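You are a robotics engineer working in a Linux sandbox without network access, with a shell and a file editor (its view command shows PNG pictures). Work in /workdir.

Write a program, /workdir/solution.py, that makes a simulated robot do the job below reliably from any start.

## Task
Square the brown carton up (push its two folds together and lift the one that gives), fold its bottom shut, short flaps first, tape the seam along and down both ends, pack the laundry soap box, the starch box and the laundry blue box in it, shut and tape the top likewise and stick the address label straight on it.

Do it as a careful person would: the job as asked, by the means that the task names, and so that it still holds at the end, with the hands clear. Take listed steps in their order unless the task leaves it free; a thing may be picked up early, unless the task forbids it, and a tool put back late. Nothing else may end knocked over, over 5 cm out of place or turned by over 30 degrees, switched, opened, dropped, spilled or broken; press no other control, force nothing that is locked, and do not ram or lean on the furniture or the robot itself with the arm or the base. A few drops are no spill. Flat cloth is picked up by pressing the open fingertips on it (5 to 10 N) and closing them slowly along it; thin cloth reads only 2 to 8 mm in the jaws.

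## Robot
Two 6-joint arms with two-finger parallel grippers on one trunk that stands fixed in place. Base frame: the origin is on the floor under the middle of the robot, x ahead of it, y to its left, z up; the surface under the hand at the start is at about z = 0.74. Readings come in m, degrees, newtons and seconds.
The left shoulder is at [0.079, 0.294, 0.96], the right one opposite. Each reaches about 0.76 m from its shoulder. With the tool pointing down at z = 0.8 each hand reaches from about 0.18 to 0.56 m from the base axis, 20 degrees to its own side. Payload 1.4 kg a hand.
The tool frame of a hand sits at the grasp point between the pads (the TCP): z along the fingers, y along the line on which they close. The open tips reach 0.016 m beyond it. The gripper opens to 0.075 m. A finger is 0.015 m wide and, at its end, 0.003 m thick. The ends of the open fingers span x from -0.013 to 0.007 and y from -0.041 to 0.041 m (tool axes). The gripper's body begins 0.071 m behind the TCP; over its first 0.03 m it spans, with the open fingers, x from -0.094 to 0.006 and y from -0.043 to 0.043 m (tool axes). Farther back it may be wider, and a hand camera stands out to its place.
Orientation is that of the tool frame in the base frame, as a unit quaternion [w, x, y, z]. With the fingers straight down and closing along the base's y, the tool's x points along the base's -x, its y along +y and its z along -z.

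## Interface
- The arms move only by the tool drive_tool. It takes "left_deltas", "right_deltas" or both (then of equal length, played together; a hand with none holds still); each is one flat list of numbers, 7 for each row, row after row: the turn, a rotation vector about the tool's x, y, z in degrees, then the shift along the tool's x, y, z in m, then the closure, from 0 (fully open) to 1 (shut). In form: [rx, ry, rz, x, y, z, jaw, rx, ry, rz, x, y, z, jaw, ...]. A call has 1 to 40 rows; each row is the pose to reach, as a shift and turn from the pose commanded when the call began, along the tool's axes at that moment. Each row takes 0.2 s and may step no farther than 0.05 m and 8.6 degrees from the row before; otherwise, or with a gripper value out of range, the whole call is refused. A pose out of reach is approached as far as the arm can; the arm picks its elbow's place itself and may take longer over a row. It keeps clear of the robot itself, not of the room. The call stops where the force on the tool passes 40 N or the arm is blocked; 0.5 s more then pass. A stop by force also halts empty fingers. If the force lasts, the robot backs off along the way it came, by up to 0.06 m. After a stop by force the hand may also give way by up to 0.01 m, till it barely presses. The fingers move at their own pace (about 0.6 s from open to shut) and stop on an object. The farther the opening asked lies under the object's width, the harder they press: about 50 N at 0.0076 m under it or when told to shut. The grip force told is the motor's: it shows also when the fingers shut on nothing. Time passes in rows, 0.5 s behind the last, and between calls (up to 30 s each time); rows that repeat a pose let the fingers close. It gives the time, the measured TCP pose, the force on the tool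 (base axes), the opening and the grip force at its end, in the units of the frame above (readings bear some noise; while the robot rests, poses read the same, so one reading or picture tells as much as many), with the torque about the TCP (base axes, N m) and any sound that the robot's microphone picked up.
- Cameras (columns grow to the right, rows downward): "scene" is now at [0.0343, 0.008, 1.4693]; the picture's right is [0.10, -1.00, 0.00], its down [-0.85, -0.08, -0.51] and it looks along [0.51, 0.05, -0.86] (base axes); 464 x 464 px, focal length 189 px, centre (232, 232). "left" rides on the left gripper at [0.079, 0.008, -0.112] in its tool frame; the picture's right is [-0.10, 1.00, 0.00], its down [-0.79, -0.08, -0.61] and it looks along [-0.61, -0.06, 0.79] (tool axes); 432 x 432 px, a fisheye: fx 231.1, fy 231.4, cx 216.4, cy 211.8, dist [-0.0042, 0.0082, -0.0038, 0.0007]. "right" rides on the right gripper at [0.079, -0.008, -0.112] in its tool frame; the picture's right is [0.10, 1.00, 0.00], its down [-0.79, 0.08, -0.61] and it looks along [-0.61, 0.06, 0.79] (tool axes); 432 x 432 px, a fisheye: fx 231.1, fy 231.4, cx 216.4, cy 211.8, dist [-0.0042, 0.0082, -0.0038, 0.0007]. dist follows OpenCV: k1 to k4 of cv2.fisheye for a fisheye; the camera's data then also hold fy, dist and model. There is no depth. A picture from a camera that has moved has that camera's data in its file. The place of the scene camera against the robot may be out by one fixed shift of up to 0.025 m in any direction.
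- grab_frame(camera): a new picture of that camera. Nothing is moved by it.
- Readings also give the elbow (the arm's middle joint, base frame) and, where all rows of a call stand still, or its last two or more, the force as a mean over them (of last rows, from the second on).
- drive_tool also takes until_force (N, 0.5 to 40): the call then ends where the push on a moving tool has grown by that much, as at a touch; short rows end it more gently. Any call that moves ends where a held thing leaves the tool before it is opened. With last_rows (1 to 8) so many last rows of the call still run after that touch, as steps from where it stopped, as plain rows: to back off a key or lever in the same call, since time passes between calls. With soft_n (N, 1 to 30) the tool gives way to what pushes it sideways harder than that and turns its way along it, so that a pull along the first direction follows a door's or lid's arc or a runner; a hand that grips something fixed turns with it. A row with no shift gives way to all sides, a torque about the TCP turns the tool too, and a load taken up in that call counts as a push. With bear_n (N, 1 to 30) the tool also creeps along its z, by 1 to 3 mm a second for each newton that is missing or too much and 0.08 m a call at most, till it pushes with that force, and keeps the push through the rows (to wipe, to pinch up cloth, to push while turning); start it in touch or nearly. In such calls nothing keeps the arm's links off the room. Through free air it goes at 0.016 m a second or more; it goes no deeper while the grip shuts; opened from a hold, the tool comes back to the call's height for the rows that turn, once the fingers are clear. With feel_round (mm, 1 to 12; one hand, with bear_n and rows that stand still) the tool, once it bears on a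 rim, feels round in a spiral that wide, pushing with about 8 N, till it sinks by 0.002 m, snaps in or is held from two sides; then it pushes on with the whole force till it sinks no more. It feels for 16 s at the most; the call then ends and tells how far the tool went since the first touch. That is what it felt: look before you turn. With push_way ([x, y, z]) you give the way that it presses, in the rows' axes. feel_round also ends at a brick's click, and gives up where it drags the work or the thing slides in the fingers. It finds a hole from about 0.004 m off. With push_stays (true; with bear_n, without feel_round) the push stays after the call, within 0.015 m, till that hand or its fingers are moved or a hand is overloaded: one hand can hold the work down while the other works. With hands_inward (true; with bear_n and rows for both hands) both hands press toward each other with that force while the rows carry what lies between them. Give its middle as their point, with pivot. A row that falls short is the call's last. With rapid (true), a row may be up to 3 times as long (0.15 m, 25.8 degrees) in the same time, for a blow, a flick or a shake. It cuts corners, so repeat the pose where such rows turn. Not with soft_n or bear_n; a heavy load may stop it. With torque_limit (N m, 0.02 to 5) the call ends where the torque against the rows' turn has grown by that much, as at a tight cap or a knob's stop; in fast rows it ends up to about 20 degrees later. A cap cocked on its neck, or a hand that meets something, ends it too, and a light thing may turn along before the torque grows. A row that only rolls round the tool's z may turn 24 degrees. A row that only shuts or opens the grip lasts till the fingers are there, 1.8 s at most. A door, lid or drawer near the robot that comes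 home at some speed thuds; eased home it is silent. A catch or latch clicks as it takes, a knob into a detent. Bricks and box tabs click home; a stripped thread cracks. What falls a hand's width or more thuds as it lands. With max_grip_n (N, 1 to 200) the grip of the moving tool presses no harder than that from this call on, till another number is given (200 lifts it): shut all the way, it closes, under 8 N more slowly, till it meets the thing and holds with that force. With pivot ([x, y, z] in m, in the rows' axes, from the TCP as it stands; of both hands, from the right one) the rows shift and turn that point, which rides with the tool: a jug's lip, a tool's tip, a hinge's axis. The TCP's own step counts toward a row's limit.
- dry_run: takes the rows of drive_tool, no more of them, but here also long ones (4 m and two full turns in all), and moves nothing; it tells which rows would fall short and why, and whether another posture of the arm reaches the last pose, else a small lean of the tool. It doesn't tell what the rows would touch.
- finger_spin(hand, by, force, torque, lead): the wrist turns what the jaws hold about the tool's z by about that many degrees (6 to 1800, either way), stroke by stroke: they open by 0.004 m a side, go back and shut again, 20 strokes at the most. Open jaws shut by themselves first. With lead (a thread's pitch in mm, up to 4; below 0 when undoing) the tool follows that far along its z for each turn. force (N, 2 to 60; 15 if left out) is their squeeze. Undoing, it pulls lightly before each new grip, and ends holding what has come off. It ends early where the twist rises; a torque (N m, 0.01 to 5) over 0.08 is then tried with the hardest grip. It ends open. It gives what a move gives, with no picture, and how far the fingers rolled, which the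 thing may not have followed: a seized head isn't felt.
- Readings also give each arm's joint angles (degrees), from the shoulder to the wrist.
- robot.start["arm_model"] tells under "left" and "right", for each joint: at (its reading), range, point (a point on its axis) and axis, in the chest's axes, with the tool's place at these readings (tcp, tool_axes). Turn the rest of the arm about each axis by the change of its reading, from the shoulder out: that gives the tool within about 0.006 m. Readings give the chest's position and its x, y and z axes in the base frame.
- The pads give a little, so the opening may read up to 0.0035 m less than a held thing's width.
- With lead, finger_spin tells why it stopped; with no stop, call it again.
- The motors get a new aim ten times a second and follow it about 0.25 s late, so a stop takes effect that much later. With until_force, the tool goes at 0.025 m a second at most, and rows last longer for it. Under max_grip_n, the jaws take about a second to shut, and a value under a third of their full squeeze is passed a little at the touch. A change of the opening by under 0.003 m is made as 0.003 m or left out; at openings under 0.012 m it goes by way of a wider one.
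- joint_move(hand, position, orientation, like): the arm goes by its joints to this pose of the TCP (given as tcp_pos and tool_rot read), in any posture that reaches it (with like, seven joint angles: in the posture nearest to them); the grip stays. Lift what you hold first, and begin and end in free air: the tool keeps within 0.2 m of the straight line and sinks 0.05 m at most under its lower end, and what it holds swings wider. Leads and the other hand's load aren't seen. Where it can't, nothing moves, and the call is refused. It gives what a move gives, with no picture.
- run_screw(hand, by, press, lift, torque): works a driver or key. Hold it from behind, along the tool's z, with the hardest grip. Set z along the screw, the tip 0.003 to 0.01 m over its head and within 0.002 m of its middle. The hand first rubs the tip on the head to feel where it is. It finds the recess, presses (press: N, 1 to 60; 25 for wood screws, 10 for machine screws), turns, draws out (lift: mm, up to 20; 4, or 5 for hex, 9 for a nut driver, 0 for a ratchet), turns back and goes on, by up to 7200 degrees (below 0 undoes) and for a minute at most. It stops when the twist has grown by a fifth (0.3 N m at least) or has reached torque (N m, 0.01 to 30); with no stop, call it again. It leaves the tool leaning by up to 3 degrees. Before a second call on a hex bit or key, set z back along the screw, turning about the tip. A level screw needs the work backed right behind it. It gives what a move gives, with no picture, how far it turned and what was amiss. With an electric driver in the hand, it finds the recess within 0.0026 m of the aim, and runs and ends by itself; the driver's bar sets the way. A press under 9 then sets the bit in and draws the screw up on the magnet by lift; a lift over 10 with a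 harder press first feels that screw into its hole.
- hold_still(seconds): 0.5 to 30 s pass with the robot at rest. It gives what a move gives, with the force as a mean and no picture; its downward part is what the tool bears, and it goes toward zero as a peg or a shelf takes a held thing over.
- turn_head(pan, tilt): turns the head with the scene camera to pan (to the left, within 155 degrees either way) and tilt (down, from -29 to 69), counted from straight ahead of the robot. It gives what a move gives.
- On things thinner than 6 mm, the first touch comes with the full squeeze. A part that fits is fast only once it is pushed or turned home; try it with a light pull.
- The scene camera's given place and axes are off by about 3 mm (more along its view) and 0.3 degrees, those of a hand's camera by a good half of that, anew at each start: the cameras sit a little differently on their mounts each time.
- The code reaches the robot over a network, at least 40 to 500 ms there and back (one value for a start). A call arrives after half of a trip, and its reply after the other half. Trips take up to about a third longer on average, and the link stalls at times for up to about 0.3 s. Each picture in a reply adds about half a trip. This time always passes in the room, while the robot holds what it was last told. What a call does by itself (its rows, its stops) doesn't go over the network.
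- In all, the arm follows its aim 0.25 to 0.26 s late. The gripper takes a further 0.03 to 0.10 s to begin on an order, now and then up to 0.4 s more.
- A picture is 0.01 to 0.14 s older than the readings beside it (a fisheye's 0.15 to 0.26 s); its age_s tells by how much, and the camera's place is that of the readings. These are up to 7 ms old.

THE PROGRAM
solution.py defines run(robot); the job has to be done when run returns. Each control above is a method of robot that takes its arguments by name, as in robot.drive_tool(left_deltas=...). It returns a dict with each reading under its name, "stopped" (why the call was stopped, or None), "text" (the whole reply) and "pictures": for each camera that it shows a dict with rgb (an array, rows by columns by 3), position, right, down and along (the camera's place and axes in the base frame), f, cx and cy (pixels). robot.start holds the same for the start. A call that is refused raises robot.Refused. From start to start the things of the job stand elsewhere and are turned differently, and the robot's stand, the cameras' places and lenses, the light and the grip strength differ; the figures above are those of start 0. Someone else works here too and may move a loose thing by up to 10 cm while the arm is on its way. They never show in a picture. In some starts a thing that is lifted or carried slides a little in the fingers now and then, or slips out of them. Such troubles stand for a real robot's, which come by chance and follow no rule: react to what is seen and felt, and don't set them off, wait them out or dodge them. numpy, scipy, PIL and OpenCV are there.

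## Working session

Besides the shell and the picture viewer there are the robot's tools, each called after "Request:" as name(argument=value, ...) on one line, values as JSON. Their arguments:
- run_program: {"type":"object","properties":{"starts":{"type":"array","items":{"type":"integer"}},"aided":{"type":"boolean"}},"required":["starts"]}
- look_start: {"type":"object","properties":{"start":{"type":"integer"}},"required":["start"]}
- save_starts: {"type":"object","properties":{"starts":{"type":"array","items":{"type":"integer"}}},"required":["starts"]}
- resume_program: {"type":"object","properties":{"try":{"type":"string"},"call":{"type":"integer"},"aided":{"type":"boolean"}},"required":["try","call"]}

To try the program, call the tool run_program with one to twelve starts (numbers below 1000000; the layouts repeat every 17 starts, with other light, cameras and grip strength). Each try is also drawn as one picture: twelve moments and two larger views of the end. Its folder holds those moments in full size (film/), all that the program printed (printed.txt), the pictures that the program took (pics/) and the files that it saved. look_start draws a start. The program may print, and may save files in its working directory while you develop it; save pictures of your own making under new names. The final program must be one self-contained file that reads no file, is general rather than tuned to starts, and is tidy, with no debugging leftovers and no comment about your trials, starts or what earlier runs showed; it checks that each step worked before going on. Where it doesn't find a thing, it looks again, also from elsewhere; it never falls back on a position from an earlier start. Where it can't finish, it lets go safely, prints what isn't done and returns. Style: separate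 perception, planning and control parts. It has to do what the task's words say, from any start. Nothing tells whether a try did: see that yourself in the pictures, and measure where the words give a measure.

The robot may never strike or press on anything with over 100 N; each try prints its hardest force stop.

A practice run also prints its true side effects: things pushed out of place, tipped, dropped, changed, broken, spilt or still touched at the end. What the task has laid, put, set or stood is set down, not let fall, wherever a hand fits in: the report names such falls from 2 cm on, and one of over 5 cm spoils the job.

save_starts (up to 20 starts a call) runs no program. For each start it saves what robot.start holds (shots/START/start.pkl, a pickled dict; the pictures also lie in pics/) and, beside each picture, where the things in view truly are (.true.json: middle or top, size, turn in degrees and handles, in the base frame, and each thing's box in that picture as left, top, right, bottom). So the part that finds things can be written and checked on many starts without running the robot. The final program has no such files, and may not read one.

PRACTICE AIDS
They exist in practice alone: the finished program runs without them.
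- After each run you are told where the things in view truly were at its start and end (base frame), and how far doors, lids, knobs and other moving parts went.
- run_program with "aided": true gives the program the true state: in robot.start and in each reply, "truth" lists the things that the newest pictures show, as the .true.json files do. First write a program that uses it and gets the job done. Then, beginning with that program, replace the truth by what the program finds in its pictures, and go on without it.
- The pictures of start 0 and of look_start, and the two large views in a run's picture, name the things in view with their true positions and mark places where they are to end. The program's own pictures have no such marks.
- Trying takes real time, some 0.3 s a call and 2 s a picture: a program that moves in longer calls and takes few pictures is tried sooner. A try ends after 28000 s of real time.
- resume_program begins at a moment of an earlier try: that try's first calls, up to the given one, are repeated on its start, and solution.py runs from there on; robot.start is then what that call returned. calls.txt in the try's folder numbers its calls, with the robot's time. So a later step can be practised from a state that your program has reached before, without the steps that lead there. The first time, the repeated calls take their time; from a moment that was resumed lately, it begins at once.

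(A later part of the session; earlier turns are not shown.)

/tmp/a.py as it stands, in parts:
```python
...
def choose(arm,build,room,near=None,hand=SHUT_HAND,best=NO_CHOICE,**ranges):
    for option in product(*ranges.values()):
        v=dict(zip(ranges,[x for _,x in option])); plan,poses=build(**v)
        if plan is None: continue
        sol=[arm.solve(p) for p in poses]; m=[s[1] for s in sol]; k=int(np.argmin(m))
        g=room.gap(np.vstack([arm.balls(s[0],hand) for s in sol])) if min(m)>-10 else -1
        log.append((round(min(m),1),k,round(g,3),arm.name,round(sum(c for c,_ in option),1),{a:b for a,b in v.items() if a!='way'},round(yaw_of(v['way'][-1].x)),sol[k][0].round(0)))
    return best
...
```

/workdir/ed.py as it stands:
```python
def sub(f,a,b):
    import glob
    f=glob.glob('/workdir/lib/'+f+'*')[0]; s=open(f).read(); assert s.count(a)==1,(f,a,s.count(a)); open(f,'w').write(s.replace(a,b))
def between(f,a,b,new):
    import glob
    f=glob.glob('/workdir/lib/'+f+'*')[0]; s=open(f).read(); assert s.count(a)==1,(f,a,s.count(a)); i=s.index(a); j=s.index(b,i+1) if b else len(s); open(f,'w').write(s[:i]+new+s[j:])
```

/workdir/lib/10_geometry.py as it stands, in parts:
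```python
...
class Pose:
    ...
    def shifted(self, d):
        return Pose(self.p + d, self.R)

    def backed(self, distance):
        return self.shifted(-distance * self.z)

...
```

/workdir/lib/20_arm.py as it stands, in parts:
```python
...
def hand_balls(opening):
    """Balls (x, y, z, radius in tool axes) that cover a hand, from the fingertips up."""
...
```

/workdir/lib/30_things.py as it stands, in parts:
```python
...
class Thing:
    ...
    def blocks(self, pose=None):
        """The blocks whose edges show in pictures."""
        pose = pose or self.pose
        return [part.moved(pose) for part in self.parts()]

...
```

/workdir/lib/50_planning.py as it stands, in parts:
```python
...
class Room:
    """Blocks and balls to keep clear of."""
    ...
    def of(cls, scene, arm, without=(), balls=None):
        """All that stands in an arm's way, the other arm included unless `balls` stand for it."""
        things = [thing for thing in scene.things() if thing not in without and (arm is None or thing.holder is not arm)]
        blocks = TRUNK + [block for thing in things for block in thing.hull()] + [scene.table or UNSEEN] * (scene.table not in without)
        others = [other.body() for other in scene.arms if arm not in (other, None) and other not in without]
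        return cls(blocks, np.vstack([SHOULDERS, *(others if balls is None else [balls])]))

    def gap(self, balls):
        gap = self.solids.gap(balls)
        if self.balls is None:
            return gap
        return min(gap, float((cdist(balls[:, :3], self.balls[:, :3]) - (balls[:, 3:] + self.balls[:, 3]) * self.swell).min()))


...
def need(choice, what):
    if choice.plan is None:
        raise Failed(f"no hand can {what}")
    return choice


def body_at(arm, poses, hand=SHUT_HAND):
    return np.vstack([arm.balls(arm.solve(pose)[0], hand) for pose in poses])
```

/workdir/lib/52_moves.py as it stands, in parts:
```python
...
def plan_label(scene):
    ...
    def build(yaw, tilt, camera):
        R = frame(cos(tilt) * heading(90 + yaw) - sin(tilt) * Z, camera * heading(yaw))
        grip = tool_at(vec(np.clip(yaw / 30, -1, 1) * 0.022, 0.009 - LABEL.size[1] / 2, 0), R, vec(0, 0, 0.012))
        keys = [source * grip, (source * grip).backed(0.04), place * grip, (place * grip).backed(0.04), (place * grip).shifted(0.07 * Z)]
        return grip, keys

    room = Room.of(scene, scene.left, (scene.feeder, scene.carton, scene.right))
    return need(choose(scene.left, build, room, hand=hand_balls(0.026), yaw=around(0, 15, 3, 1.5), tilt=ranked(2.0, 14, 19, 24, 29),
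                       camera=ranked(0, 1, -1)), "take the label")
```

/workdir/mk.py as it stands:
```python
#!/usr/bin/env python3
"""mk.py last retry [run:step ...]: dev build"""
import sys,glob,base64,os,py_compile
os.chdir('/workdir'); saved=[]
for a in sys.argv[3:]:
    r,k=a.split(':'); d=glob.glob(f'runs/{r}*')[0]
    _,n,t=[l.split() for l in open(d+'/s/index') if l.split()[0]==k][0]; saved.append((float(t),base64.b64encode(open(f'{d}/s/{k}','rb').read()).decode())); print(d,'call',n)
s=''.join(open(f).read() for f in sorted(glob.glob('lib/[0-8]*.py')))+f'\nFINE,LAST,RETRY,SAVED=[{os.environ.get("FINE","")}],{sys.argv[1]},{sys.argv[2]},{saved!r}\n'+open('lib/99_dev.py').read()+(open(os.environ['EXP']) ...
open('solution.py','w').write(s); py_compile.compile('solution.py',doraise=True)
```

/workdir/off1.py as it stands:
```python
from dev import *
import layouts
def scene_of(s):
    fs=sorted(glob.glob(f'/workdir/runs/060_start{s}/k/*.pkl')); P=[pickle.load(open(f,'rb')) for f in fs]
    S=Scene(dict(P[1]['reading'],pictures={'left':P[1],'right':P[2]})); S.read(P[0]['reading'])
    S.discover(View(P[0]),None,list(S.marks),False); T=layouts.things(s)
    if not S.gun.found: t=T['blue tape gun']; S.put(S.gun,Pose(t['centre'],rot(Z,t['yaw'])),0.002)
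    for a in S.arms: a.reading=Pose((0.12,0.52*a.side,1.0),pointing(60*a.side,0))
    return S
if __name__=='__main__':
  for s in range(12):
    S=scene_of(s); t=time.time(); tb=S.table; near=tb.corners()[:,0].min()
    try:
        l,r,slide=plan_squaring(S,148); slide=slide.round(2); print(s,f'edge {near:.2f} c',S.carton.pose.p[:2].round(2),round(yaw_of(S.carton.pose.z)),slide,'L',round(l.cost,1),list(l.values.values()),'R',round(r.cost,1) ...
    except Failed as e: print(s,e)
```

```bash
cd /workdir && cat lib/30_things.py lib/45_scene.py
```

```text
# ============================================================================
# Shapes of the things
# ============================================================================

TABLE_Z = 0.74
BROWN, ORANGE, RED, GREEN, BLUE, WHITE, DARK, TABLETOP = range(8)
CORNERS = np.array(list(product((-1.0, 1.0), repeat=3)))


class Block:
    """An oblong with its middle and axes at `pose`."""

    def __init__(self, pose, size, colour=DARK):
        self.pose, self.size, self.colour = pose, np.asarray(size, float), colour

    def corners(self):
        return self.pose(CORNERS * self.size / 2)

    def moved(self, pose):
        return Block(pose * self.pose, self.size, self.colour)


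def cover(blocks):
    """Small balls all over the blocks."""
    grids = [block.pose(np.array(list(product(*(np.linspace(-side / 2, side / 2, 2 + int(side / 0.06)) if side > 0.005 else (0.0,)
                                                 for side in block.size))))) for block in blocks]
    return np.pad(np.vstack(grids), ((0, 0), (0, 1)), constant_values=0.002)


def disc(middle, radius, height, colour, count):
    side = 2 * radius * tan(90 / count)
    return [Block(Pose(middle, rot(Z, 180 * i / count)), (2 * radius, side, height), colour) for i in range(count)]


class Solids:
    """Many blocks, for quick distances and rays."""

    def __init__(self, blocks):
        self.blocks = blocks
        self.p = np.array([block.pose.p for block in blocks])
        self.R = np.array([block.pose.R for block in blocks])
        self.half = np.array([block.size / 2 for block in blocks])

    def gap(self, balls):
        """Least distance between the blocks and the balls."""
        q = np.abs((balls[:, :3] - self.p[:, None]) @ self.R) - self.half[:, None]
        distance = np.sqrt((np.maximum(q, 0) ** 2).sum(axis=2)) + np.minimum(q.max(axis=2), 0)
        return float((distance - balls[:, 3]).min())

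    def cast(self, origin, rays):
        """For each ray, the first block that it meets (or -1), how far off, and the normal of that face."""
        first, depth, normal = np.full(len(rays), -1), np.full(len(rays), 9.0), np.zeros((len(rays), 3))
        for index, (p, R, half) in enumerate(zip(self.p, self.R, self.half)):
            near = np.flatnonzero((rays @ (p - origin)) ** 2 > (p - origin) @ (p - origin) - half @ half)
            start, slope = (origin - p) @ R, 1 / (rays[near] @ R + 1e-12)
            enter, leave = -start * slope - half * np.abs(slope), -start * slope + half * np.abs(slope)
            distance = enter.max(axis=1)
            hit = (distance > 0) & (distance < leave.min(axis=1)) & (distance < depth[near] - 1e-5)
            first[near[hit]], depth[near[hit]], normal[near[hit]] = index, distance[hit], R.T[enter[hit].argmax(axis=1)]
        return first, depth, normal


class Thing:
    """A thing on the table or in a hand. `values` is its shift and turn from where it was last put."""

    WAYS = 1   # in so many ways it can come to lie

    def __init__(self, name, parts, height, symmetry=180, hull=None, weight=0.0):
        self.name, self.own_parts, self.own_hull = name, parts, hull
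        self.height, self.symmetry, self.weight = height, symmetry, weight
        self.values = np.zeros(6)
        self.found = False
        self.put(Pose((0, 0, TABLE_Z + height)))
        self.rest = self.pose   # where it last lay

    def set(self, values):
        self.values = values

    def put(self, pose, holder=None):
        self.holder = holder
        self.anchor = Pose(pose.p)
        self.attitude = (holder.pose if holder else self.anchor).inv() * pose
        self.set(np.r_[np.zeros(6), self.values[6:]])

    @property
    def local(self):
        return nudge(self.values) * self.attitude

    @property
    def pose(self):
        return (self.holder.pose if self.holder else self.anchor) * self.local

    def parts(self):
        return self.own_parts

    def blocks(self, pose=None):
        """The blocks whose edges show in pictures."""
        pose = pose or self.pose
        return [part.moved(pose) for part in self.parts()]

    def hull(self, pose=None):
        """The blocks that hold all of it."""
        pose = pose or self.pose
        return [part.moved(pose) for part in self.own_hull or self.parts()]

    def balls(self):
        return cover(self.hull(Pose()))

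    def resting(self, place, R, lift=0.0):
        """Its pose with axes R whose lowest corner is `lift` over the table."""
        lowest = min(block.corners()[:, 2].min() for block in self.hull(Pose(R=R)))
        return Pose((*place[:2], TABLE_Z + lift - lowest), R)

    def lying(self, way):
        """Takes the thing to lie in one of its ways, and returns a pose for that."""
        return self.rest


class Packet(Thing):
    """A box of goods. Its z is up whichever face it lies on, and its x is along the longer side of that face."""

    WAYS = 3

    def __init__(self, name, size, colour):
        super().__init__(name, None, size[2] / 2, weight=1.0)
        self.size, self.colour, self.packed = vec(*size), colour, False
        self.lying(0)

    def lying(self, way):
        size = np.r_[np.delete(self.size, 2 - way), self.size[2 - way]]
        band = Block(Pose(size[2] / 2 * Z), (0.97 * size[0], 0.36 * size[1], 0.0002), WHITE)
        self.own_hull, self.height = [Block(Pose(), size, self.colour)], size[2] / 2
        self.own_parts = self.own_hull + [band] * (way == 0)
        return self.resting(self.rest.p, np.eye(3))


HANDLE = Block(Pose((-0.0865, -0.018, 0)), (0.131, 0.02, 0.03), BLUE)
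ROLL = vec(0.0385, 0.009, 0.0)
ROLLER = vec(0.141, -0.050, 0.0)
LABEL = Block(Pose((0, -0.026, 0.0378)), (0.076, 0.114, 0.0005), WHITE)


def tape_gun():
    nose = Block(Pose(ROLLER), (0.02, 0.02, 0.052))
    parts = [HANDLE, nose, *disc(ROLL, 0.0532, 0.05, ORANGE, 8), *disc(ROLL, 0.0364, 0.051, BLUE, 6)]
    hull = [HANDLE, Block(Pose((0.07, -0.035, 0)), (0.166, 0.054, 0.058)), *disc(ROLL, 0.054, 0.058, ORANGE, 4)]
    return Thing("tape gun", parts, 0.029, 360, hull, 5.3)


def label_feeder():
    return Thing("label feeder", [Block(Pose((0, 0.004, -0.001)), (0.118, 0.107, 0.073)), LABEL], 0.0375, 360)


def leaflet():
    return Thing("leaflet", [Block(Pose(R=rot(X, -30)), (0.422, 0.001, 0.302), WHITE)], 0.135, 360)


LENGTH, WIDTH, HEIGHT = 0.200, 0.140, 0.096   # between the creases
CARD, FLAP = 0.004, 0.072
BOTTOM, TOP = -1, 1
LEFT, BACK, RIGHT, FRONT = range(4)
SHORT_WALLS, LONG_WALLS = (LEFT, RIGHT), (BACK, FRONT)
FLAPS = list(product((BOTTOM, TOP), range(4)))
FLAT = 2   # the angle of the flat carton
SQUARE = 6   # index of the angle by which the carton is opened; the flaps' angles follow it


class Carton(Thing):
    """Its x goes to the left wall, y to the back wall and z to the top. Squared, and with a flap shut, the angle is 90."""

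    ATTITUDES = (frame(-Z, X), frame(Z, X), frame(X, Y), frame(-X, Y), frame(X, Z), frame(-X, Z))
    OPENINGS = (FLAT, 22, 42, 62, 82)
    WAYS = len(OPENINGS) + len(ATTITUDES)

    def __init__(self):
        super().__init__("carton", None, WIDTH / 2 + CARD)
        self.values = np.r_[np.zeros(6), FLAT, np.zeros(len(FLAPS))]
        self.put(Pose(self.anchor.p, frame(X, Y)))
        self.rest, self.taped = self.pose, set()

    def lying(self, way):
        """The first ways keep its last attitude and differ in how far it is opened."""
        folded = self.values[SQUARE + 1:].max() > 40
        if way >= len(self.OPENINGS):
            self.values[SQUARE] = 89 if folded else 80
            return self.resting(self.rest.p, self.ATTITUDES[way - len(self.OPENINGS)])
        self.values[SQUARE] = 89 if folded else self.OPENINGS[way]
        return self.resting(self.rest.p, self.rest.R)

    def upper_end(self):
        """The end that is up, or 0 if the carton lies on a side."""
        return round(self.pose.z[2])

    @property
    def square(self):
        return self.values[SQUARE]

    @staticmethod
    def slot(end, wall):
        return SQUARE + 1 + FLAPS.index((end, wall))

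    def angle(self, end, wall):
        return self.values[self.slot(end, wall)]

    def wall(self, wall):
        """A wall's middle in the carton's frame, with x along it, y to the inside and z to the top; and its length."""
        long_side, short_side = LENGTH * X, WIDTH * heading(180 - self.square)
        along = (short_side, -long_side, -short_side, long_side)[wall]
        middle = ((long_side, short_side, -long_side, -short_side)[wall] + short_side - WIDTH * Y) / 2
        R = frame(Z, along)
        return Pose(middle - CARD / 2 * R[:, 1], R), norm(along)

    def middle(self):
        return self.pose((self.wall(FRONT)[0].p + self.wall(BACK)[0].p) / 2)

    def hinge(self, end, wall):
        """A flap's hinge in the carton's frame, with x along it, y to the inside and z the way that the open flap stands."""
        rise = HEIGHT / 2 - (CARD if wall in SHORT_WALLS else 0)
        return self.wall(wall)[0] * Pose(end * rise * Z, np.diag([end, 1.0, end]))

    def flap(self, end, wall, angle):
        """The hinge's frame turned along with the flap."""
        return self.hinge(end, wall) * Pose(R=rot(X, -angle))

    def parts(self):
        """The four walls, then the flaps in the order of FLAPS."""
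        walls = [self.wall(wall) for wall in range(4)]
        parts = [Block(pose, (length, CARD, HEIGHT - 2 * CARD * (wall in SHORT_WALLS)), BROWN) for wall, (pose, length) in enumerate(walls)]
        for end, wall in FLAPS:
            middle = self.flap(end, wall, self.angle(end, wall)) * Pose(FLAP / 2 * Z)
            parts.append(Block(middle, (walls[wall][1] - 0.006, CARD, FLAP), BROWN))
        return parts

    def blocks_but(self, end, *walls):
        """All blocks but those of some flaps."""
        left_out = [4 + FLAPS.index((end, wall)) for wall in walls]
        return [block for index, block in enumerate(self.blocks()) if index not in left_out]


RESTING = vec(1, 1, 0, 0, 0, 600)   # how a thing on the table can stray, for each metre of doubt
GRIPPED = vec(0.003, 0.004, 0.002, 1.5, 4, 3)   # how a thing can sit in a hand, in the tool's axes


class Scene:
    """All that is known of the room, kept up to date from pictures."""

    def __init__(self, start):
        self.arms = self.left, self.right = Arm("left"), Arm("right")
        self.mount = Mount()
        self.carton, self.gun, self.feeder, self.leaflet = Carton(), tape_gun(), label_feeder(), leaflet()
        self.boxes = [Packet("laundry soap box", (0.085, 0.048, 0.030), GREEN), Packet("starch box", (0.075, 0.046, 0.036), RED),
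                      Packet("laundry blue box", (0.060, 0.042, 0.034), BLUE)]
        self.marks = {self.leaflet: WHITE, self.gun: ORANGE, self.carton: BROWN, self.feeder: WHITE,
                      **{box: box.colour for box in self.boxes}}
        self.table = None
        self.guesses = {}   # for each thing the ways and poses in which the last search took it to lie, the likeliest first
        self.belief = Belief([self.mount, *self.arms, *self.marks])
        for unknown in (self.mount, *self.arms):
            self.belief.renew(unknown, unknown.SPREAD)
        self.read(start)
        self.lens = {arm: arm.reading.inv() * View(start["pictures"][arm.name]).given for arm in self.arms}
        self.seen_from = {arm: arm.reading for arm in self.arms}

    def read(self, reply):
        for arm in self.arms:
            turn = Rotation.from_quat(np.roll(reply[arm.name + "_tool_rot"], -1)).as_matrix()
            arm.reading, arm.opening = Pose(reply[arm.name + "_tcp_pos"], turn), reply[arm.name + "_opening"]

    def things(self):
        return [thing for thing in self.marks if thing.found]

    def held_by(self, arm):
        return [thing for thing in self.marks if thing.holder is arm]

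    def put(self, thing, pose, doubt):
        thing.put(pose)
        thing.found, thing.rest = True, pose
        self.belief.renew(thing, RESTING * doubt + vec(0, 0, 0.0005, 0.1, 0.1, 0))

    def lay(self, thing, way, pose):
        thing.lying(way)
        self.put(thing, pose, 0.012)
        if thing is self.carton:
            self.expect(SQUARE, thing.square, 0.5 if thing.taped else min(thing.square / 4, 9))

    def hold(self, thing, arm):
        thing.rest = thing.pose
        thing.put(thing.pose, arm)
        self.belief.renew(thing, GRIPPED)

    def expect(self, slot, angle, doubt):
        """Tells what an angle of the carton should now be."""
        self.carton.values[slot] = angle
        self.belief.renew(self.carton, [doubt], slot)

    def reshape(self, angle, doubt):
        """Tells that the carton is now opened by that angle, with its middle where it was."""
        carton, middle = self.carton, self.carton.middle()
        self.expect(SQUARE, angle, doubt)
        self.put(carton, carton.pose.shifted(middle - carton.middle()), 0.003)

    def bodies(self):
        return np.vstack([arm.body() for arm in self.arms])

    def camera(self, view, arm):
        return arm.pose * self.lens[arm] if arm else self.mount.true(view.given)

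    def learn(self, view, arm, things):
        return self.belief.update(view, arm or self.mount, partial(self.camera, view, arm), things, self.bodies)

    def absorb(self, view, arm=None):
        """Learns from a view of the scene camera or of an arm's camera, but not from things that are not where they should be.

        Returns for each thing how much of its rim is in view and the share of it that was found.
        """
        if arm:
            arm.reading = view.given * self.lens[arm].inv()
        for moved in (other for other in self.arms if other is arm or self.held_by(other)):
            shift, turn = moved.reading.gap(self.seen_from[moved])
            self.seen_from[moved] = moved.reading
            self.belief.loosen(moved, moved.DRIFT * min(1.5, 0.4 + shift / 0.15 + turn / 40))
        before, seen = self.belief.snapshot(), self.learn(view, arm, self.things())
        strays = {thing for thing, (count, share) in seen.items() if count >= 15 and share < 0.3}
        if strays:
            self.belief.restore(before)
            if len(strays) < len(seen):
                seen.update(self.learn(view, arm, [thing for thing in seen if thing not in strays]))
        return defaultdict(lambda: (0, 0.0), seen)

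    def pick(self, view, arm, thing, guesses):
        """Acts on that one of the guesses about a thing which a view bears out best."""
        def support(guess):
            before = self.belief.snapshot()
            guess()
            count, _ = self.learn(view, arm, self.things())[thing]
            self.belief.restore(before)
            if count == 0:
                return -math.inf
            own = view.outline.owner == view.outline.things.index(thing)
            return np.sum(view.matched[own] - 0.5)

        max(guesses, key=support)()
        self.learn(view, arm, self.things())

    def imagine(self, pose, angles):
        """The same scene with a squared carton at `pose` whose flaps {(end, wall): angle} are folded."""
        scene, carton = copy.copy(self), Carton()
        carton.put(pose)
        carton.found, carton.values[SQUARE] = True, 90
        for flap, angle in angles.items():
            carton.values[carton.slot(*flap)] = angle
        scene.carton, scene.marks = carton, {carton if thing is self.carton else thing: colour for thing, colour in self.marks.items()}
        return scene

    def discover(self, view, arm, wanted, fallen):
        """Searches a view for the table and the wanted things, which may have fallen; returns those that it doesn't show."""
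        view.pose = self.camera(view, arm)
        self.table = self.table or find_table(view)
        if self.table is None:
            return wanted
        pixels = np.moveaxis(np.mgrid[:view.rgb.shape[0]:4, :view.rgb.shape[1]:4][::-1], 0, -1) + 1.5
        behind = view.hidden(view.on_level(pixels, TABLE_Z).reshape(-1, 3), self.bodies()).reshape(pixels.shape[:2])
        behind = np.kron(behind, np.ones((4, 4), bool))[:view.rgb.shape[0], :view.rgb.shape[1]]
        for thing in wanted:
            thing.found = False
        for thing in (thing for thing in self.marks if thing in wanted):
            taken = paint(view, [block for other in self.things() for block in other.blocks() if thing is not self.carton]) >= 0
            covered, finds = behind | ndimage.binary_dilation(taken, iterations=2), []
            for way in range(thing.WAYS if fallen else 1):
                thing.put(thing.lying(way))
                score, pose = search(view, thing, self.marks[thing], self.table, covered)
                finds += [(score * 0.99 ** way, way, pose)] if pose else []
            self.guesses[thing] = [find[1:] for find in sorted(finds, key=lambda find: -find[0])[:6]]
            if finds:
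                self.lay(thing, *self.guesses[thing][0])
        seen = self.absorb(view, arm)
        for thing in wanted:
            thing.found = thing.found and seen[thing][1] > 0.3
        return [thing for thing in wanted if not thing.found]

    def reconsider(self, view, arm, thing):
        """Makes out from a close view how a thing lies that has been searched for, and how the carton is folded."""
        if self.guesses[thing]:
            self.pick(view, arm, thing, [partial(self.lay, thing, *guess) for guess in self.guesses[thing]])
        else:
            self.belief.loosen(thing, RESTING * 0.008)
            self.absorb(view, arm)
        end = self.carton.upper_end()
        if thing is self.carton and end and end not in thing.taped:
            for wall in LONG_WALLS + SHORT_WALLS:
                under = wall in SHORT_WALLS and max(thing.angle(end, other) for other in LONG_WALLS) > 25
                self.pick(view, arm, thing, [partial(self.expect, thing.slot(end, wall), angle, 9) for angle in (80, 60, 40, 20, 0)[:1 if under else None]])
        return self.absorb(view, arm)[thing]

    def note_contents(self, view, arm):
        """Notes which boxes a view into the open carton shows inside of it."""
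        self.absorb(view, arm)
        corners = Block(self.carton.pose, (LENGTH, WIDTH, HEIGHT)).corners()
        mouth = np.zeros(view.rgb.shape[:2], np.uint8)
        cv2.fillConvexPoly(mouth, cv2.convexHull(np.int32(view.project(corners[CORNERS[:, 2] > 0]))), 1)
        pixel_area = (norm(view.pose.p - self.carton.pose.p) / view.focal[0]) ** 2
        for box in self.boxes:
            area = np.sum((view.shares[box.colour] > 0.5) * mouth) * pixel_area
            SPY.say('inside', box.name, round(area * 1e6))  # DEV
            if area > 0.00015 and not box.found:
                box.packed = True
```

```bash
cd /workdir && cat > e_.py <<'E'
from ed import *
sub('52','''        keys = [source * grip, (source * grip).backed(0.04), place * grip, (place * grip).backed(0.04), (place * grip).shifted(0.07 * Z)]
        return grip, keys

    room = Room.of(scene, scene.left, (scene.feeder, scene.carton, scene.right))
    return need(choose(scene.left, build, room, hand=hand_balls(0.026), yaw''','''        keys = [source * grip, (source * grip).backed(0.04), place * grip, (place * grip).backed(0.04), (place * grip).shifted(0.07 * Z)]
        return (grip, keys) if walls.gap(body_at(scene.left, keys[:2], hand)) > 0.01 else (None, ())

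    room, walls, hand = Room.of(scene, scene.left, (scene.feeder, scene.carton, scene.right)), Room(scene.carton.blocks()), hand_balls(0.026)
    return need(choose(scene.left, build, room, hand=hand, yaw''')
E
python3 e_.py; cat fake.py; cat /tmp/b.py
```

```text
"""kinematic dry run: fake.py layouts..."""
from off1 import *
import inspect,traceback
class SPY:
    roller=staticmethod(lambda *a:0)
    say=staticmethod(lambda *a:0)
import dev; dev.SPY=SPY
class Fake:
    class Refused(Exception): pass
    def __init__(s,job): s.job=job; s.t=0; s.n=0; s.out=[]
    def reply(s):
        r={'text':'heard: snap' if any(f.function=='roll' and f.frame.f_locals.get('lean')==36 for f in inspect.stack(0)) else '','stopped':None}
        for a in s.job.scene.arms:
            p=a.reading_at(a.joints_read(s.cmd[a])-s.job.hands.give[a]); r[a.name+'_tcp_pos']=p.p; r[a.name+'_tool_rot']=np.roll(Rotation.from_matrix(p.R).as_quat(),1); r[a.name+'_opening']=s.o[a]; r[a.name+'_force']=[0,0,0]
        return r
    def drive_tool(s,**k):
        s.n+=1
        for a in s.job.scene.arms:
            if a.name+'_deltas' in k:
                rows=np.reshape(k[a.name+'_deltas'],(-1,7)); P=[s.cmd[a]*Pose(r[3:6],from_rotvec(r[:3])) for r in rows]
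                J=np.array([a.joints_read(p) for p in P]); m=min((J-JOINT_LOW).min(),(JOINT_HIGH-J).min(),J[:,2].min()-16)
                who=[f.function for f in inspect.stack(0) if f.filename.endswith('job.py')][-1]
                if m<1: s.out.append(f'{who}:{a.name[0]}m{m:.0f}j{np.argmin(np.minimum(J-JOINT_LOW-[0,0,14,0,0,0],JOINT_HIGH-J).min(0))+1}')
                for p,q in zip([s.cmd[a]]+P,P):
                    d=p.gap(q)
                    if d[0]>0.05 or d[1]>8.6: s.out.append(f'{who}: row too long {d}')
                s.cmd[a]=P[-1]; o=0.075*(1-rows[-1,6])
                if o>0.001 or s.job.hands.jaw[a]>0.001:
                    w=[f.frame.f_locals['width'] for f in inspect.stack(0) if 'width' in f.frame.f_locals]; s.o[a]=o if o>0.001 or 'max_grip_n' not in k else w[0] if w else 0 if 'label' in who else 0.003
        s.t+=0.2*len(rows)+0.9; return s.reply()
    def hold_still(s,seconds): s.t+=seconds; return s.reply()
    def turn_head(s,**k): return s.reply()
def why(e):
    tb=e.__traceback__
    while tb.tb_next: tb=tb.tb_next
    L=tb.tb_frame.f_locals
    if 'hand' not in L: return ''
    arm,room,S=L['arm'],L['room'],L['self'].scene; out=f"margin {L['margin']:.0f}"
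    for n,j in (('start',arm.joints),('goal',L['goal'])):
        B=arm.balls(j,L['hand']); c=[(Solids([b]).gap(B),f'{t.name}{i}',Solids([b])) for t in S.things() if t.holder is not arm for i,b in enumerate(t.hull())]+[(Solids([b]).gap(B),m,Solids([b])) for m,b in (('trunk',TRUNK[0]),('table',S.table))]
        g,m,so=min(c,key=lambda x:x[0]); k=np.argmin([so.gap(b[None]) for b in B]); out+=f" {n} gap {room.gap(B)*1000:.0f} ({m} {g*1000:.0f} ball {k}/{len(L['hand'])}) j{j.round()}"
    return out
def one(s):
    S=scene_of(s); J=Job.__new__(Job); J.scene=S; R=Fake(J); J.hands=Hands(R,S); J.gun_home=J.gun_rest=None; J.packed=[]; R.cmd={a:a.reading for a in S.arms}; R.o={a:0.075 for a in S.arms}
    def look(arm=None): R.t+=1.3; return {t:(100,0.9) for t in S.marks}
    J.hands.look=look; J.hands.picture=lambda arm=None:None; S.absorb=lambda v,a=None:look(); S.note_contents=lambda v,a:[setattr(b,'packed',True) for b in S.boxes if not b.found]; t=time.time()
    for i,(name,step) in list(enumerate(J.steps()))[1:]:
        try: step()
        except Failed as e: R.out.append(why(e)); R.out.append(f'FAILED {i} {name}: {e} @'+' '.join(f'{f.name}:{f.lineno}' for f in traceback.extract_tb(e.__traceback__)[1:])); break
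    return f'{s} sim {R.t:.0f} calls {R.n} real {time.time()-t:.0f} '+' '.join(dict.fromkeys(R.out))
if __name__=='__main__':
    from multiprocessing import Pool
    for o in Pool(2).imap(one,[int(a) for a in sys.argv[1:]] or range(12)): print(o,flush=True)
import sys,time; sys.path.insert(0,'/workdir')
from off1 import *
def one(s):
    S=scene_of(s); c=S.carton; out=f'{s} '
    for b in S.boxes:
        if norm(b.pose.p[:2]-WORK_PLACE)<ELBOW_ROOM: ch=plan_handing_on(S,b,False); S.put(b,ch.plan.goal(),0.002); out+=f' moved {b.name} {b.pose.p[:2].round(2)} {ch.arm.name} {ch.cost:.0f}'
    S.put(S.gun,plan_gun_move(S,gun_rests(S)).plan[1],0.003)
    l,r,shift=plan_squaring(S,137); out+=f' sq {l.cost:.0f},{r.cost:.0f} {shift.round(2)}'
    S.put(c,c.pose*Pose(shift+0.005*X),0.008); S.expect(SQUARE,80,7); t=time.time()
    for end in (BOTTOM,TOP):
      try:
        ch=plan_work_place(S,end,plan_turn); g=ch.plan.goal; own=plan_turn(S,end,g).cost
        out+=f"\n   {ch.arm.name} c{ch.cost:.0f} own {own:.0f} {[v for k,v in ch.values.items() if k!='way']} goal {g.p[:2].round(2)} {wrap(yaw_of(g.x),180):.0f} {time.time()-t:.0f}s "+str([round(float(x)) for x in work_costs(S,g,end)])
        if end==BOTTOM:
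            S.put(c,g,0.003); S.expect(SQUARE,90,1)
            for w in range(4): S.expect(c.slot(BOTTOM,w),90,1)
            way,ch=plan_squeeze(S); S.put(c,way[-1],0.003); t=time.time()
      except Failed as e: out+=str(e); break
    return out
from multiprocessing import Pool
for o in Pool(2).imap(one,[int(a) for a in sys.argv[1:]] or range(12)): print(o,flush=True)
```

```bash
cd /workdir && sed -n 1,110p lib/40_perception.py; nproc
```

```text
# ============================================================================
# Perception
# ============================================================================

def ramp(x, low, high):
    return np.clip((x - low) / (high - low), 0, 1)


def colour_shares(rgb):
    """How well each pixel fits each of the colours, judged against the table's green."""
    light = np.log(cv2.GaussianBlur(rgb, (0, 0), 0.7) + 6)
    red, blue, bright = light[..., 0] - light[..., 1], light[..., 2] - light[..., 1], light.max(axis=2)
    table = (red < -0.03) & (red > -0.3) & (blue < -0.1) & (blue > -0.4) & (bright > 4.3)
    usual = [np.median(x[table]) for x in (red, blue, bright)] if table.mean() > 0.02 else (-0.12, -0.21, 5.0)
    red, blue, bright = red - usual[0], blue - usual[1], bright - usual[2]
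    grey = ramp(np.hypot(red - 0.15, blue - 0.13), 0.17, 0.1)
    return np.array([ramp(red - 0.3 * blue, 0.26, 0.35) * ramp(blue + 0.15 * red, 0.03, -0.04),
                     ramp(blue, -0.35, -0.55) * ramp(red, 0.25, 0.4),
                     ramp(red, 0.3, 0.55) * ramp(blue + 0.15 * red, -0.04, 0.04),
                     ramp(red, -0.02, -0.12) * ramp(blue, -0.02, -0.09),
                     ramp(blue - 0.5 * red, 0.15, 0.35) * ramp(blue, 0.12, 0.25),
                     np.maximum(grey * ramp(bright, -0.25, 0.0), ramp(bright, 0.15, 0.3) * ramp(red + blue, 0.03, 0.1) * ramp(red, 0.35, 0.25)),
                     ramp(bright, -0.25, -0.55) * ramp(np.hypot(red - 0.1, blue - 0.2), 0.26, 0.18),
                     ramp(np.abs(red), 0.09, 0.05) * ramp(np.abs(blue), 0.11, 0.06) * ramp(np.abs(bright + 0.1), 0.55, 0.35)], np.float32)


class View:
    """A picture with its camera. `pose` is the camera's place as best known."""

    def __init__(self, picture):
        self.rgb = np.asarray(picture["rgb"], np.float32)
        axes = np.column_stack([picture["right"], picture["down"], picture["along"]])
        self.given = self.pose = Pose(picture["position"], Rotation.from_matrix(axes).as_matrix())
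        self.focal = vec(picture["f"], picture.get("fy", picture["f"]))
        self.centre = vec(picture["cx"], picture["cy"]) - 0.5
        self.dist = np.asarray(picture["dist"], float) if picture.get("model") == "fisheye" else None
        self.shares = colour_shares(self.rgb)
        self.size = vec(*self.rgb.shape[1::-1])

    def _bent(self, angle):
        return angle * (1 + sum(k * angle ** (2 * i + 2) for i, k in enumerate(self.dist)))

    def project(self, points):
        q = (points - self.pose.p) @ self.pose.R
        if self.dist is None:
            return q[..., :2] / np.maximum(q[..., 2:], 1e-3) * self.focal + self.centre
        radius = np.maximum(np.linalg.norm(q[..., :2], axis=-1, keepdims=True), 1e-9)
        return q[..., :2] / radius * self._bent(np.arctan2(radius, q[..., 2:])) * self.focal + self.centre

    def rays(self, pixels):
        q = (pixels - self.centre) / self.focal
        radius = np.maximum(np.linalg.norm(q, axis=-1, keepdims=True), 1e-9)
        angle = np.arctan(radius) if self.dist is None else 2 * radius - self._bent(radius)
        return np.concatenate([q / radius * np.sin(angle), np.cos(angle)], axis=-1) @ self.pose.R.T

    def on_level(self, pixels, z):
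        rays = self.rays(pixels)
        return self.pose.p + rays * (z - self.pose.p[2]) / np.minimum(rays[..., 2:], -0.05)

    def shows(self, pixels):
        inside = np.all((pixels > 4) & (pixels < self.size - 5), axis=-1)
        return inside & (self.dist is None or np.linalg.norm(pixels - self.centre, axis=-1) < 0.53 * self.size[0])

    def hidden(self, points, balls):
        """Which points lie behind the balls."""
        sight, to_ball = points - self.pose.p, balls[:, :3] - self.pose.p
        ahead = np.linalg.norm(to_ball, axis=1) > balls[:, 3] + 0.045
        along = np.clip(sight @ to_ball.T / (sight ** 2).sum(axis=1, keepdims=True), 0, 1)
        miss = along ** 2 * (sight ** 2).sum(axis=1, keepdims=True) - 2 * along * (sight @ to_ball.T) + (to_ball ** 2).sum(axis=1)
        return np.any((miss < (balls[:, 3] + 0.003) ** 2) & ahead, axis=1)


def sample(image, pixels):
    flat = pixels.reshape(len(pixels), -1, 2).astype(np.float32)
    values = cv2.remap(image, flat[..., 0], flat[..., 1], cv2.INTER_LINEAR, borderMode=cv2.BORDER_REPLICATE)
    return values.reshape(pixels.shape[:-1] + image.shape[2:])


EDGES = np.array([(a, b) for a in CORNERS for b in CORNERS if (b - a).sum() == 2 and (b >= a).all()])


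class Outline:
    """Points on the edges of the things that a view should show, with the normals toward their outside."""

    def __init__(self, view, things, balls):
        owned = [(index, block) for index, thing in enumerate(things) for block in thing.blocks()]
        solids = Solids([block for _, block in owned])
        lengths = solids.half @ (EDGES[:, 1] - EDGES[:, 0]).T
        pitch = 5 * np.maximum(np.linalg.norm(solids.p - view.pose.p, axis=1), 0.2) / view.focal[0]
        counts = np.where(lengths > 0.007, np.ceil(lengths / pitch[:, None]), 0).astype(int).ravel()
        edge = np.repeat(np.arange(len(counts)), counts)
        place = (np.arange(len(edge)) - np.repeat(np.cumsum(counts) - counts, counts) + 0.5) / counts[edge]
        start, stop = EDGES[edge % len(EDGES)].transpose(1, 0, 2)
        block, local = edge // len(EDGES), start + place[:, None] * (stop - start)
        points = self.world(solids, block, local)
        pixels = view.project(points)
        tangent = view.project(self.world(solids, block, local + 0.001 * (stop - start) / lengths.ravel()[edge, None])) - pixels
        depth = np.linalg.norm(points - view.pose.p, axis=1)
        stretch = np.linalg.norm(tangent, axis=1)
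        normal = tangent[:, ::-1] * (1, -1) / (stretch[:, None] + 1e-9)
        keep = view.shows(pixels) & (stretch * depth > 0.0003 * view.focal[0])
        keep[keep] = ~view.hidden(points[keep], balls)
        edge, block, local, pixels, normal, depth = (x[keep] for x in (edge, block, local, pixels, normal, depth))

        def beside(offset):
            first, distance, face = solids.cast(view.pose.p, view.rays(pixels + offset * normal))
            return np.r_[[b.colour for b in solids.blocks], -1][first], distance, face, first

2
```

```bash
cd /workdir && ./mk.py 30 1 && (OMP_NUM_THREADS=1 nohup python3 fake.py > /tmp/fake.out 2>&1 &)
```

```text
(no output)
```

Request:
run_program(starts=[12,13,14,15], aided=true)

```text
start 12: the program ran to its end; ended at 1027 s after 534 calls; force stops 0; side effects: none; picture: runs/089_start12/film.png
truly, at the start (base frame, m): brown carton middle [0.47, -0.18, 0.742], turned -90.0 degrees; laundry soap box middle [0.326, 0.03, 0.755], turned -90.0 degrees; brown carton inside top [0.428, -0.18, 0.813], turned -90.0 degrees; starch box middle [0.353, 0.202, 0.758], turned 81.0 degrees; laundry blue box middle [0.465, 0.214, 0.757], turned -158.0 degrees; address label middle [0.58, 0.06, 0.815], turned -90.0 degrees; brown carton left bottom flap middle [0.39, -0.15, 0.748], turned to 0.0 degrees (shut 90.0, open 0.0); brown carton front bottom flap middle [0.386, -0.18, 0.742], turned to 0.0 degrees (shut 90.0, open 0.0); brown carton left wall middle [0.47, -0.15, 0.748], turned to 2.0 degrees (shut 90.0, open 0.0); brown carton back bottom flap middle [0.386, -0.32, 0.751], turned to 0.0 degrees (shut 90.0, open 0.0); brown carton back wall middle [0.47, -0.32, 0.751], turned to 178.0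 degrees (shut 90.0, open 0.0); brown carton left top flap middle [0.55, -0.15, 0.748], turned to 0.0 degrees (shut 90.0, open 0.0); brown carton front top flap middle [0.554, -0.18, 0.742], turned to 0.0 degrees (shut 90.0, open 0.0); brown carton back top flap middle [0.554, -0.32, 0.751], turned to 0.0 degrees (shut 90.0, open 0.0); label feeder middle [0.606, 0.06, 0.777], turned -90.0 degrees; blue tape gun middle [0.488, -0.553, 0.769], turned 5.0 degrees
truly, at the end (base frame, m): brown carton middle [0.475, -0.134, 0.79], turned -54.0 degrees; brown carton inside top [0.417, -0.176, 0.748], turned -54.0 degrees; address label middle [0.437, -0.164, 0.84], turned -145.0 degrees; brown carton back wall middle [0.361, -0.221, 0.79], turned to 91.6 degrees (shut 90.0, open 0.0)
truly, parts that move: brown carton left bottom flap turns from 90 (shut) to 0 (open) degrees: 0 at the start, 0 to 141.1 on the way, 89.7 at the end; brown carton front bottom flap turns from 90 (shut) to 0 (open) degrees: 0 at the start, -1.5 to 90.4 on the way, 90 at the end; brown carton left wall turns from 90 (shut) to 0 (open) degrees: 2 at the start, 2 to 135 on the way, 88.4 at the end; brown carton back bottom flap turns from 90 (shut) to 0 (open) degrees: 0 at the start, -17.2 to 90.4 on the way, 90 at the end; brown carton back wall turns from 90 (shut) to 0 (open) degrees: 178 at the start, 45 to 178 on the way, 91.6 at the end; brown carton left top flap turns from 90 (shut) to 0 (open) degrees: 0 at the start, 0 to 131.9 on the way, 90 at the end; brown carton front top flap turns from 90 (shut) to 0 (open) degrees: 0 at the start, -20.8 to 90.4 on the way, 90.3 at the end; brown carton back top flap turns from 90 (shut) to 0 (open) degrees: 0 at the start, -0.5 to 90.4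 on the way, 90 at the end
Mishap: a move was stopped in row 5 (left hand): the held thing left the tool; the commanded pose is now the measured one
done 18

start 13: the program ran to its end; ended at 1065 s after 539 calls; force stops 0; side effects: none; picture: runs/089_start13/film.png
truly, at the start (base frame, m): brown carton middle [0.493, -0.137, 0.742], turned -77.0 degrees; laundry soap box middle [0.449, 0.066, 0.755], turned 2.0 degrees; brown carton inside top [0.452, -0.147, 0.813], turned -77.0 degrees; starch box middle [0.368, 0.193, 0.758], turned 167.0 degrees; laundry blue box middle [0.5, 0.289, 0.757], turned -77.0 degrees; address label middle [0.566, 0.174, 0.815], turned -89.0 degrees; brown carton left bottom flap middle [0.408, -0.126, 0.748], turned to 0.0 degrees (shut 90.0, open 0.0); brown carton front bottom flap middle [0.411, -0.157, 0.742], turned to 0.0 degrees (shut 90.0, open 0.0); brown carton left wall middle [0.486, -0.108, 0.748], turned to 2.0 degrees (shut 90.0, open 0.0); brown carton back bottom flap middle [0.444, -0.293, 0.751], turned to 0.0 degrees (shut 90.0, open 0.0); brown carton left top flap middle [0.564, -0.089, 0.748], turned to 0.0 degrees (shut 90.0, open 0.0); brown carton front top flap middle [0.574, -0.118, 0.742], turned to 0.0 degrees (shut 90.0, open 0.0); brown carton back wall middle [0.525, -0.273, 0.751], turned to 178.0 degrees (shut 90.0, open 0.0); brown carton back top flap middle [0.607, -0.254, 0.751], turned to 0.0 degrees (shut 90.0, open 0.0)
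truly, at the end (base frame, m): brown carton middle [0.477, -0.111, 0.79], turned -54.0 degrees; brown carton inside top [0.419, -0.153, 0.748], turned -54.0 degrees; address label middle [0.439, -0.139, 0.84], turned -145.0 degrees; blue tape gun middle [0.489, -0.503, 0.769], turned 5.0 degrees; brown carton back wall middle [0.364, -0.2, 0.79], turned to 92.8 degrees (shut 90.0, open 0.0)
truly, parts that move: brown carton left bottom flap turns from 90 (shut) to 0 (open) degrees: 0 at the start, 0 to 144.7 on the way, 89.7 at the end; brown carton front bottom flap turns from 90 (shut) to 0 (open) degrees: 0 at the start, -1.5 to 90.4 on the way, 90 at the end; brown carton left wall turns from 90 (shut) to 0 (open) degrees: 2 at the start, 2 to 135 on the way, 87.2 at the end; brown carton back bottom flap turns from 90 (shut) to 0 (open) degrees: 0 at the start, -18.5 to 90.4 on the way, 90 at the end; brown carton left top flap turns from 90 (shut) to 0 (open) degrees: 0 at the start, 0 to 133.4 on the way, 90 at the end; brown carton front top flap turns from 90 (shut) to 0 (open) degrees: 0 at the start, -19.2 to 90.4 on the way, 90.3 at the end; brown carton back wall turns from 90 (shut) to 0 (open) degrees: 178 at the start, 45 to 178 on the way, 92.8 at the end; brown carton back top flap turns from 90 (shut) to 0 (open) degrees: 0 at the start, 0 to 90.4 on the way, 90 at the end
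Mishap: a move was stopped in row 5 (left hand): the held thing left the tool; the commanded pose is now the measured one
done 18

start 14: the program ran to its end; ended at 1101 s after 548 calls; force stops 0; side effects: none; picture: runs/089_start14/film.png
truly, at the start (base frame, m): brown carton middle [0.337, -0.164, 0.742], turned -75.0 degrees; laundry soap box middle [0.468, 0.249, 0.755], turned -4.0 degrees; brown carton inside top [0.296, -0.175, 0.813], turned -75.0 degrees; starch box middle [0.333, 0.058, 0.758], turned 55.0 degrees; laundry blue box middle [0.322, 0.25, 0.757], turned -122.0 degrees; address label middle [0.505, 0.065, 0.815], turned -85.0 degrees; brown carton left wall middle [0.329, -0.135, 0.748], turned to 2.0 degrees (shut 90.0, open 0.0); brown carton left top flap middle [0.406, -0.114, 0.748], turned to 0.0 degrees (shut 90.0, open 0.0); brown carton front top flap middle [0.418, -0.142, 0.742], turned to 0.0 degrees (shut 90.0, open 0.0); brown carton left bottom flap middle [0.252, -0.156, 0.748], turned to 0.0 degrees (shut 90.0, open 0.0); brown carton front bottom flap middle [0.256, -0.186, 0.742], turned to 0.0 degrees (shut 90.0, open 0.0); brown carton back wall middle [0.373, -0.299, 0.751], turned to 178.0 degrees (shut 90.0, open 0.0); brown carton back top flap middle [0.454, -0.278, 0.751], turned to 0.0 degrees (shut 90.0, open 0.0); brown carton back bottom flap middle [0.292, -0.321, 0.751], turned to 0.0 degrees (shut 90.0, open 0.0); label feeder middle [0.531, 0.067, 0.777], turned -85.0 degrees; blue tape gun middle [0.438, -0.503, 0.769], turned 5.0 degrees
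truly, at the end (base frame, m): brown carton middle [0.465, -0.106, 0.79], turned -59.0 degrees; brown carton inside top [0.403, -0.142, 0.748], turned -59.0 degrees; address label middle [0.424, -0.13, 0.84], turned -153.0 degrees; blue tape gun middle [0.444, -0.508, 0.769], turned 5.0 degrees
truly, parts that move: brown carton left wall turns from 90 (shut) to 0 (open) degrees: 2 at the start, 2 to 135 on the way, 88.9 at the end; brown carton left top flap turns from 90 (shut) to 0 (open) degrees: 0 at the start, 0 to 131.9 on the way, 90 at the end; brown carton front top flap turns from 90 (shut) to 0 (open) degrees: 0 at the start, -21.7 to 90.4 on the way, 90.3 at the end; brown carton left bottom flap turns from 90 (shut) to 0 (open) degrees: 0 at the start, 0 to 141.6 on the way, 89.7 at the end; brown carton front bottom flap turns from 90 (shut) to 0 (open) degrees: 0 at the start, -1.5 to 90.4 on the way, 90 at the end; brown carton back wall turns from 90 (shut) to 0 (open) degrees: 178 at the start, 45 to 178 on the way, 91.1 at the end; brown carton back top flap turns from 90 (shut) to 0 (open) degrees: 0 at the start, -0.2 to 90.4 on the way, 90 at the end; brown carton back bottom flap turns from 90 (shut) to 0 (open) degrees: 0 at the start, -16.3 to 90.3 on the way, 90 at the end
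Mishap: no hand can take the laundry soap box
Mishap: no hand can take the starch box
Mishap: no hand can take the starch box
Mishap: no hand can take the starch box
Mishap: a move was stopped in row 21 (left hand): the held thing left the tool; the commanded pose is now the measured one
done 18

start 15: the program ran to its end; ended at 650 s after 276 calls; force stops 0; side effects: none; picture: runs/089_start15/film.png
truly, at the start (base frame, m): laundry soap box middle [0.426, -0.081, 0.755], turned 23.0 degrees; brown carton inside top [0.489, -0.224, 0.813], turned -125.0 degrees; starch box middle [0.534, 0.229, 0.758], turned 71.0 degrees; laundry blue box middle [0.406, 0.125, 0.757], turned -14.0 degrees; address label middle [0.58, 0.085, 0.815], turned -99.0 degrees; brown carton front bottom flap middle [0.454, -0.201, 0.742], turned to 0.0 degrees (shut 90.0, open 0.0); brown carton left bottom flap middle [0.475, -0.178, 0.748], turned to 0.0 degrees (shut 90.0, open 0.0); brown carton back bottom flap middle [0.375, -0.316, 0.751], turned to 0.0 degrees (shut 90.0, open 0.0); brown carton right bottom flap middle [0.361, -0.343, 0.744], turned to -0.0 degrees (shut 90.0, open 0.0); brown carton left wall middle [0.54, -0.223, 0.748], turned to 2.0 degrees (shut 90.0, open 0.0); brown carton back wall middle [0.444, -0.363, 0.751], turned to 178.0 degrees (shut 90.0, open 0.0); brown carton left top flap middle [0.606, -0.269, 0.748], turned to 0.0 degrees (shut 90.0, open 0.0); brown carton back top flap middle [0.513, -0.411, 0.751], turned to 0.0 degrees (shut 90.0, open 0.0); label feeder middle [0.606, 0.081, 0.777], turned -99.0 degrees
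truly, at the end (base frame, m): brown carton middle [0.386, -0.204, 0.79], turned 128.0 degrees; laundry soap box middle [0.402, 0.234, 0.755], turned -1.0 degrees; brown carton inside top [0.443, -0.16, 0.748], turned 128.0 degrees; starch box middle [0.534, 0.229, 0.758], turned 71.0 degrees; laundry blue box middle [0.406, 0.125, 0.757], turned -14.0 degrees; address label middle [0.58, 0.085, 0.815], turned -99.0 degrees; blue tape gun middle [0.398, -0.663, 0.769], turned 15.0 degrees; brown carton front top flap middle [0.387, -0.204, 0.874], turned to 1.2 degrees (shut 90.0, open 0.0)
truly, parts that move: brown carton front bottom flap turns from 90 (shut) to 0 (open) degrees: 0 at the start, -1.4 to 90.3 on the way, 90.2 at the end; brown carton left bottom flap turns from 90 (shut) to 0 (open) degrees: 0 at the start, 0 to 143.1 on the way, 89.9 at the end; brown carton back bottom flap turns from 90 (shut) to 0 (open) degrees: 0 at the start, -17.5 to 90.4 on the way, 89.9 at the end; brown carton right bottom flap turns from 90 (shut) to 0 (open) degrees: -0 at the start, -1.5 to 145.1 on the way, 89.9 at the end; brown carton left wall turns from 90 (shut) to 0 (open) degrees: 2 at the start, 2 to 135 on the way, 87.2 at the end; brown carton back wall turns from 90 (shut) to 0 (open) degrees: 178 at the start, 45 to 178 on the way, 92.8 at the end; brown carton left top flap turns from 90 (shut) to 0 (open) degrees: 0 at the start, 0 to 0 on the way, -0 at the end; brown carton back top flap turns from 90 (shut) to 0 (open) degrees: 0 at the start, -19.6 to 2.2 on the way, -6.8 at the end
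Mishap: no hand can take the laundry soap box
Mishap: no hand can take the laundry soap box
Mishap: no hand can take the laundry soap box
Mishap: no hand can take the laundry soap box
Mishap: no hand can take the laundry soap box
FAILED 10 pack the laundry soap box no hand can take the laundry soap box
```

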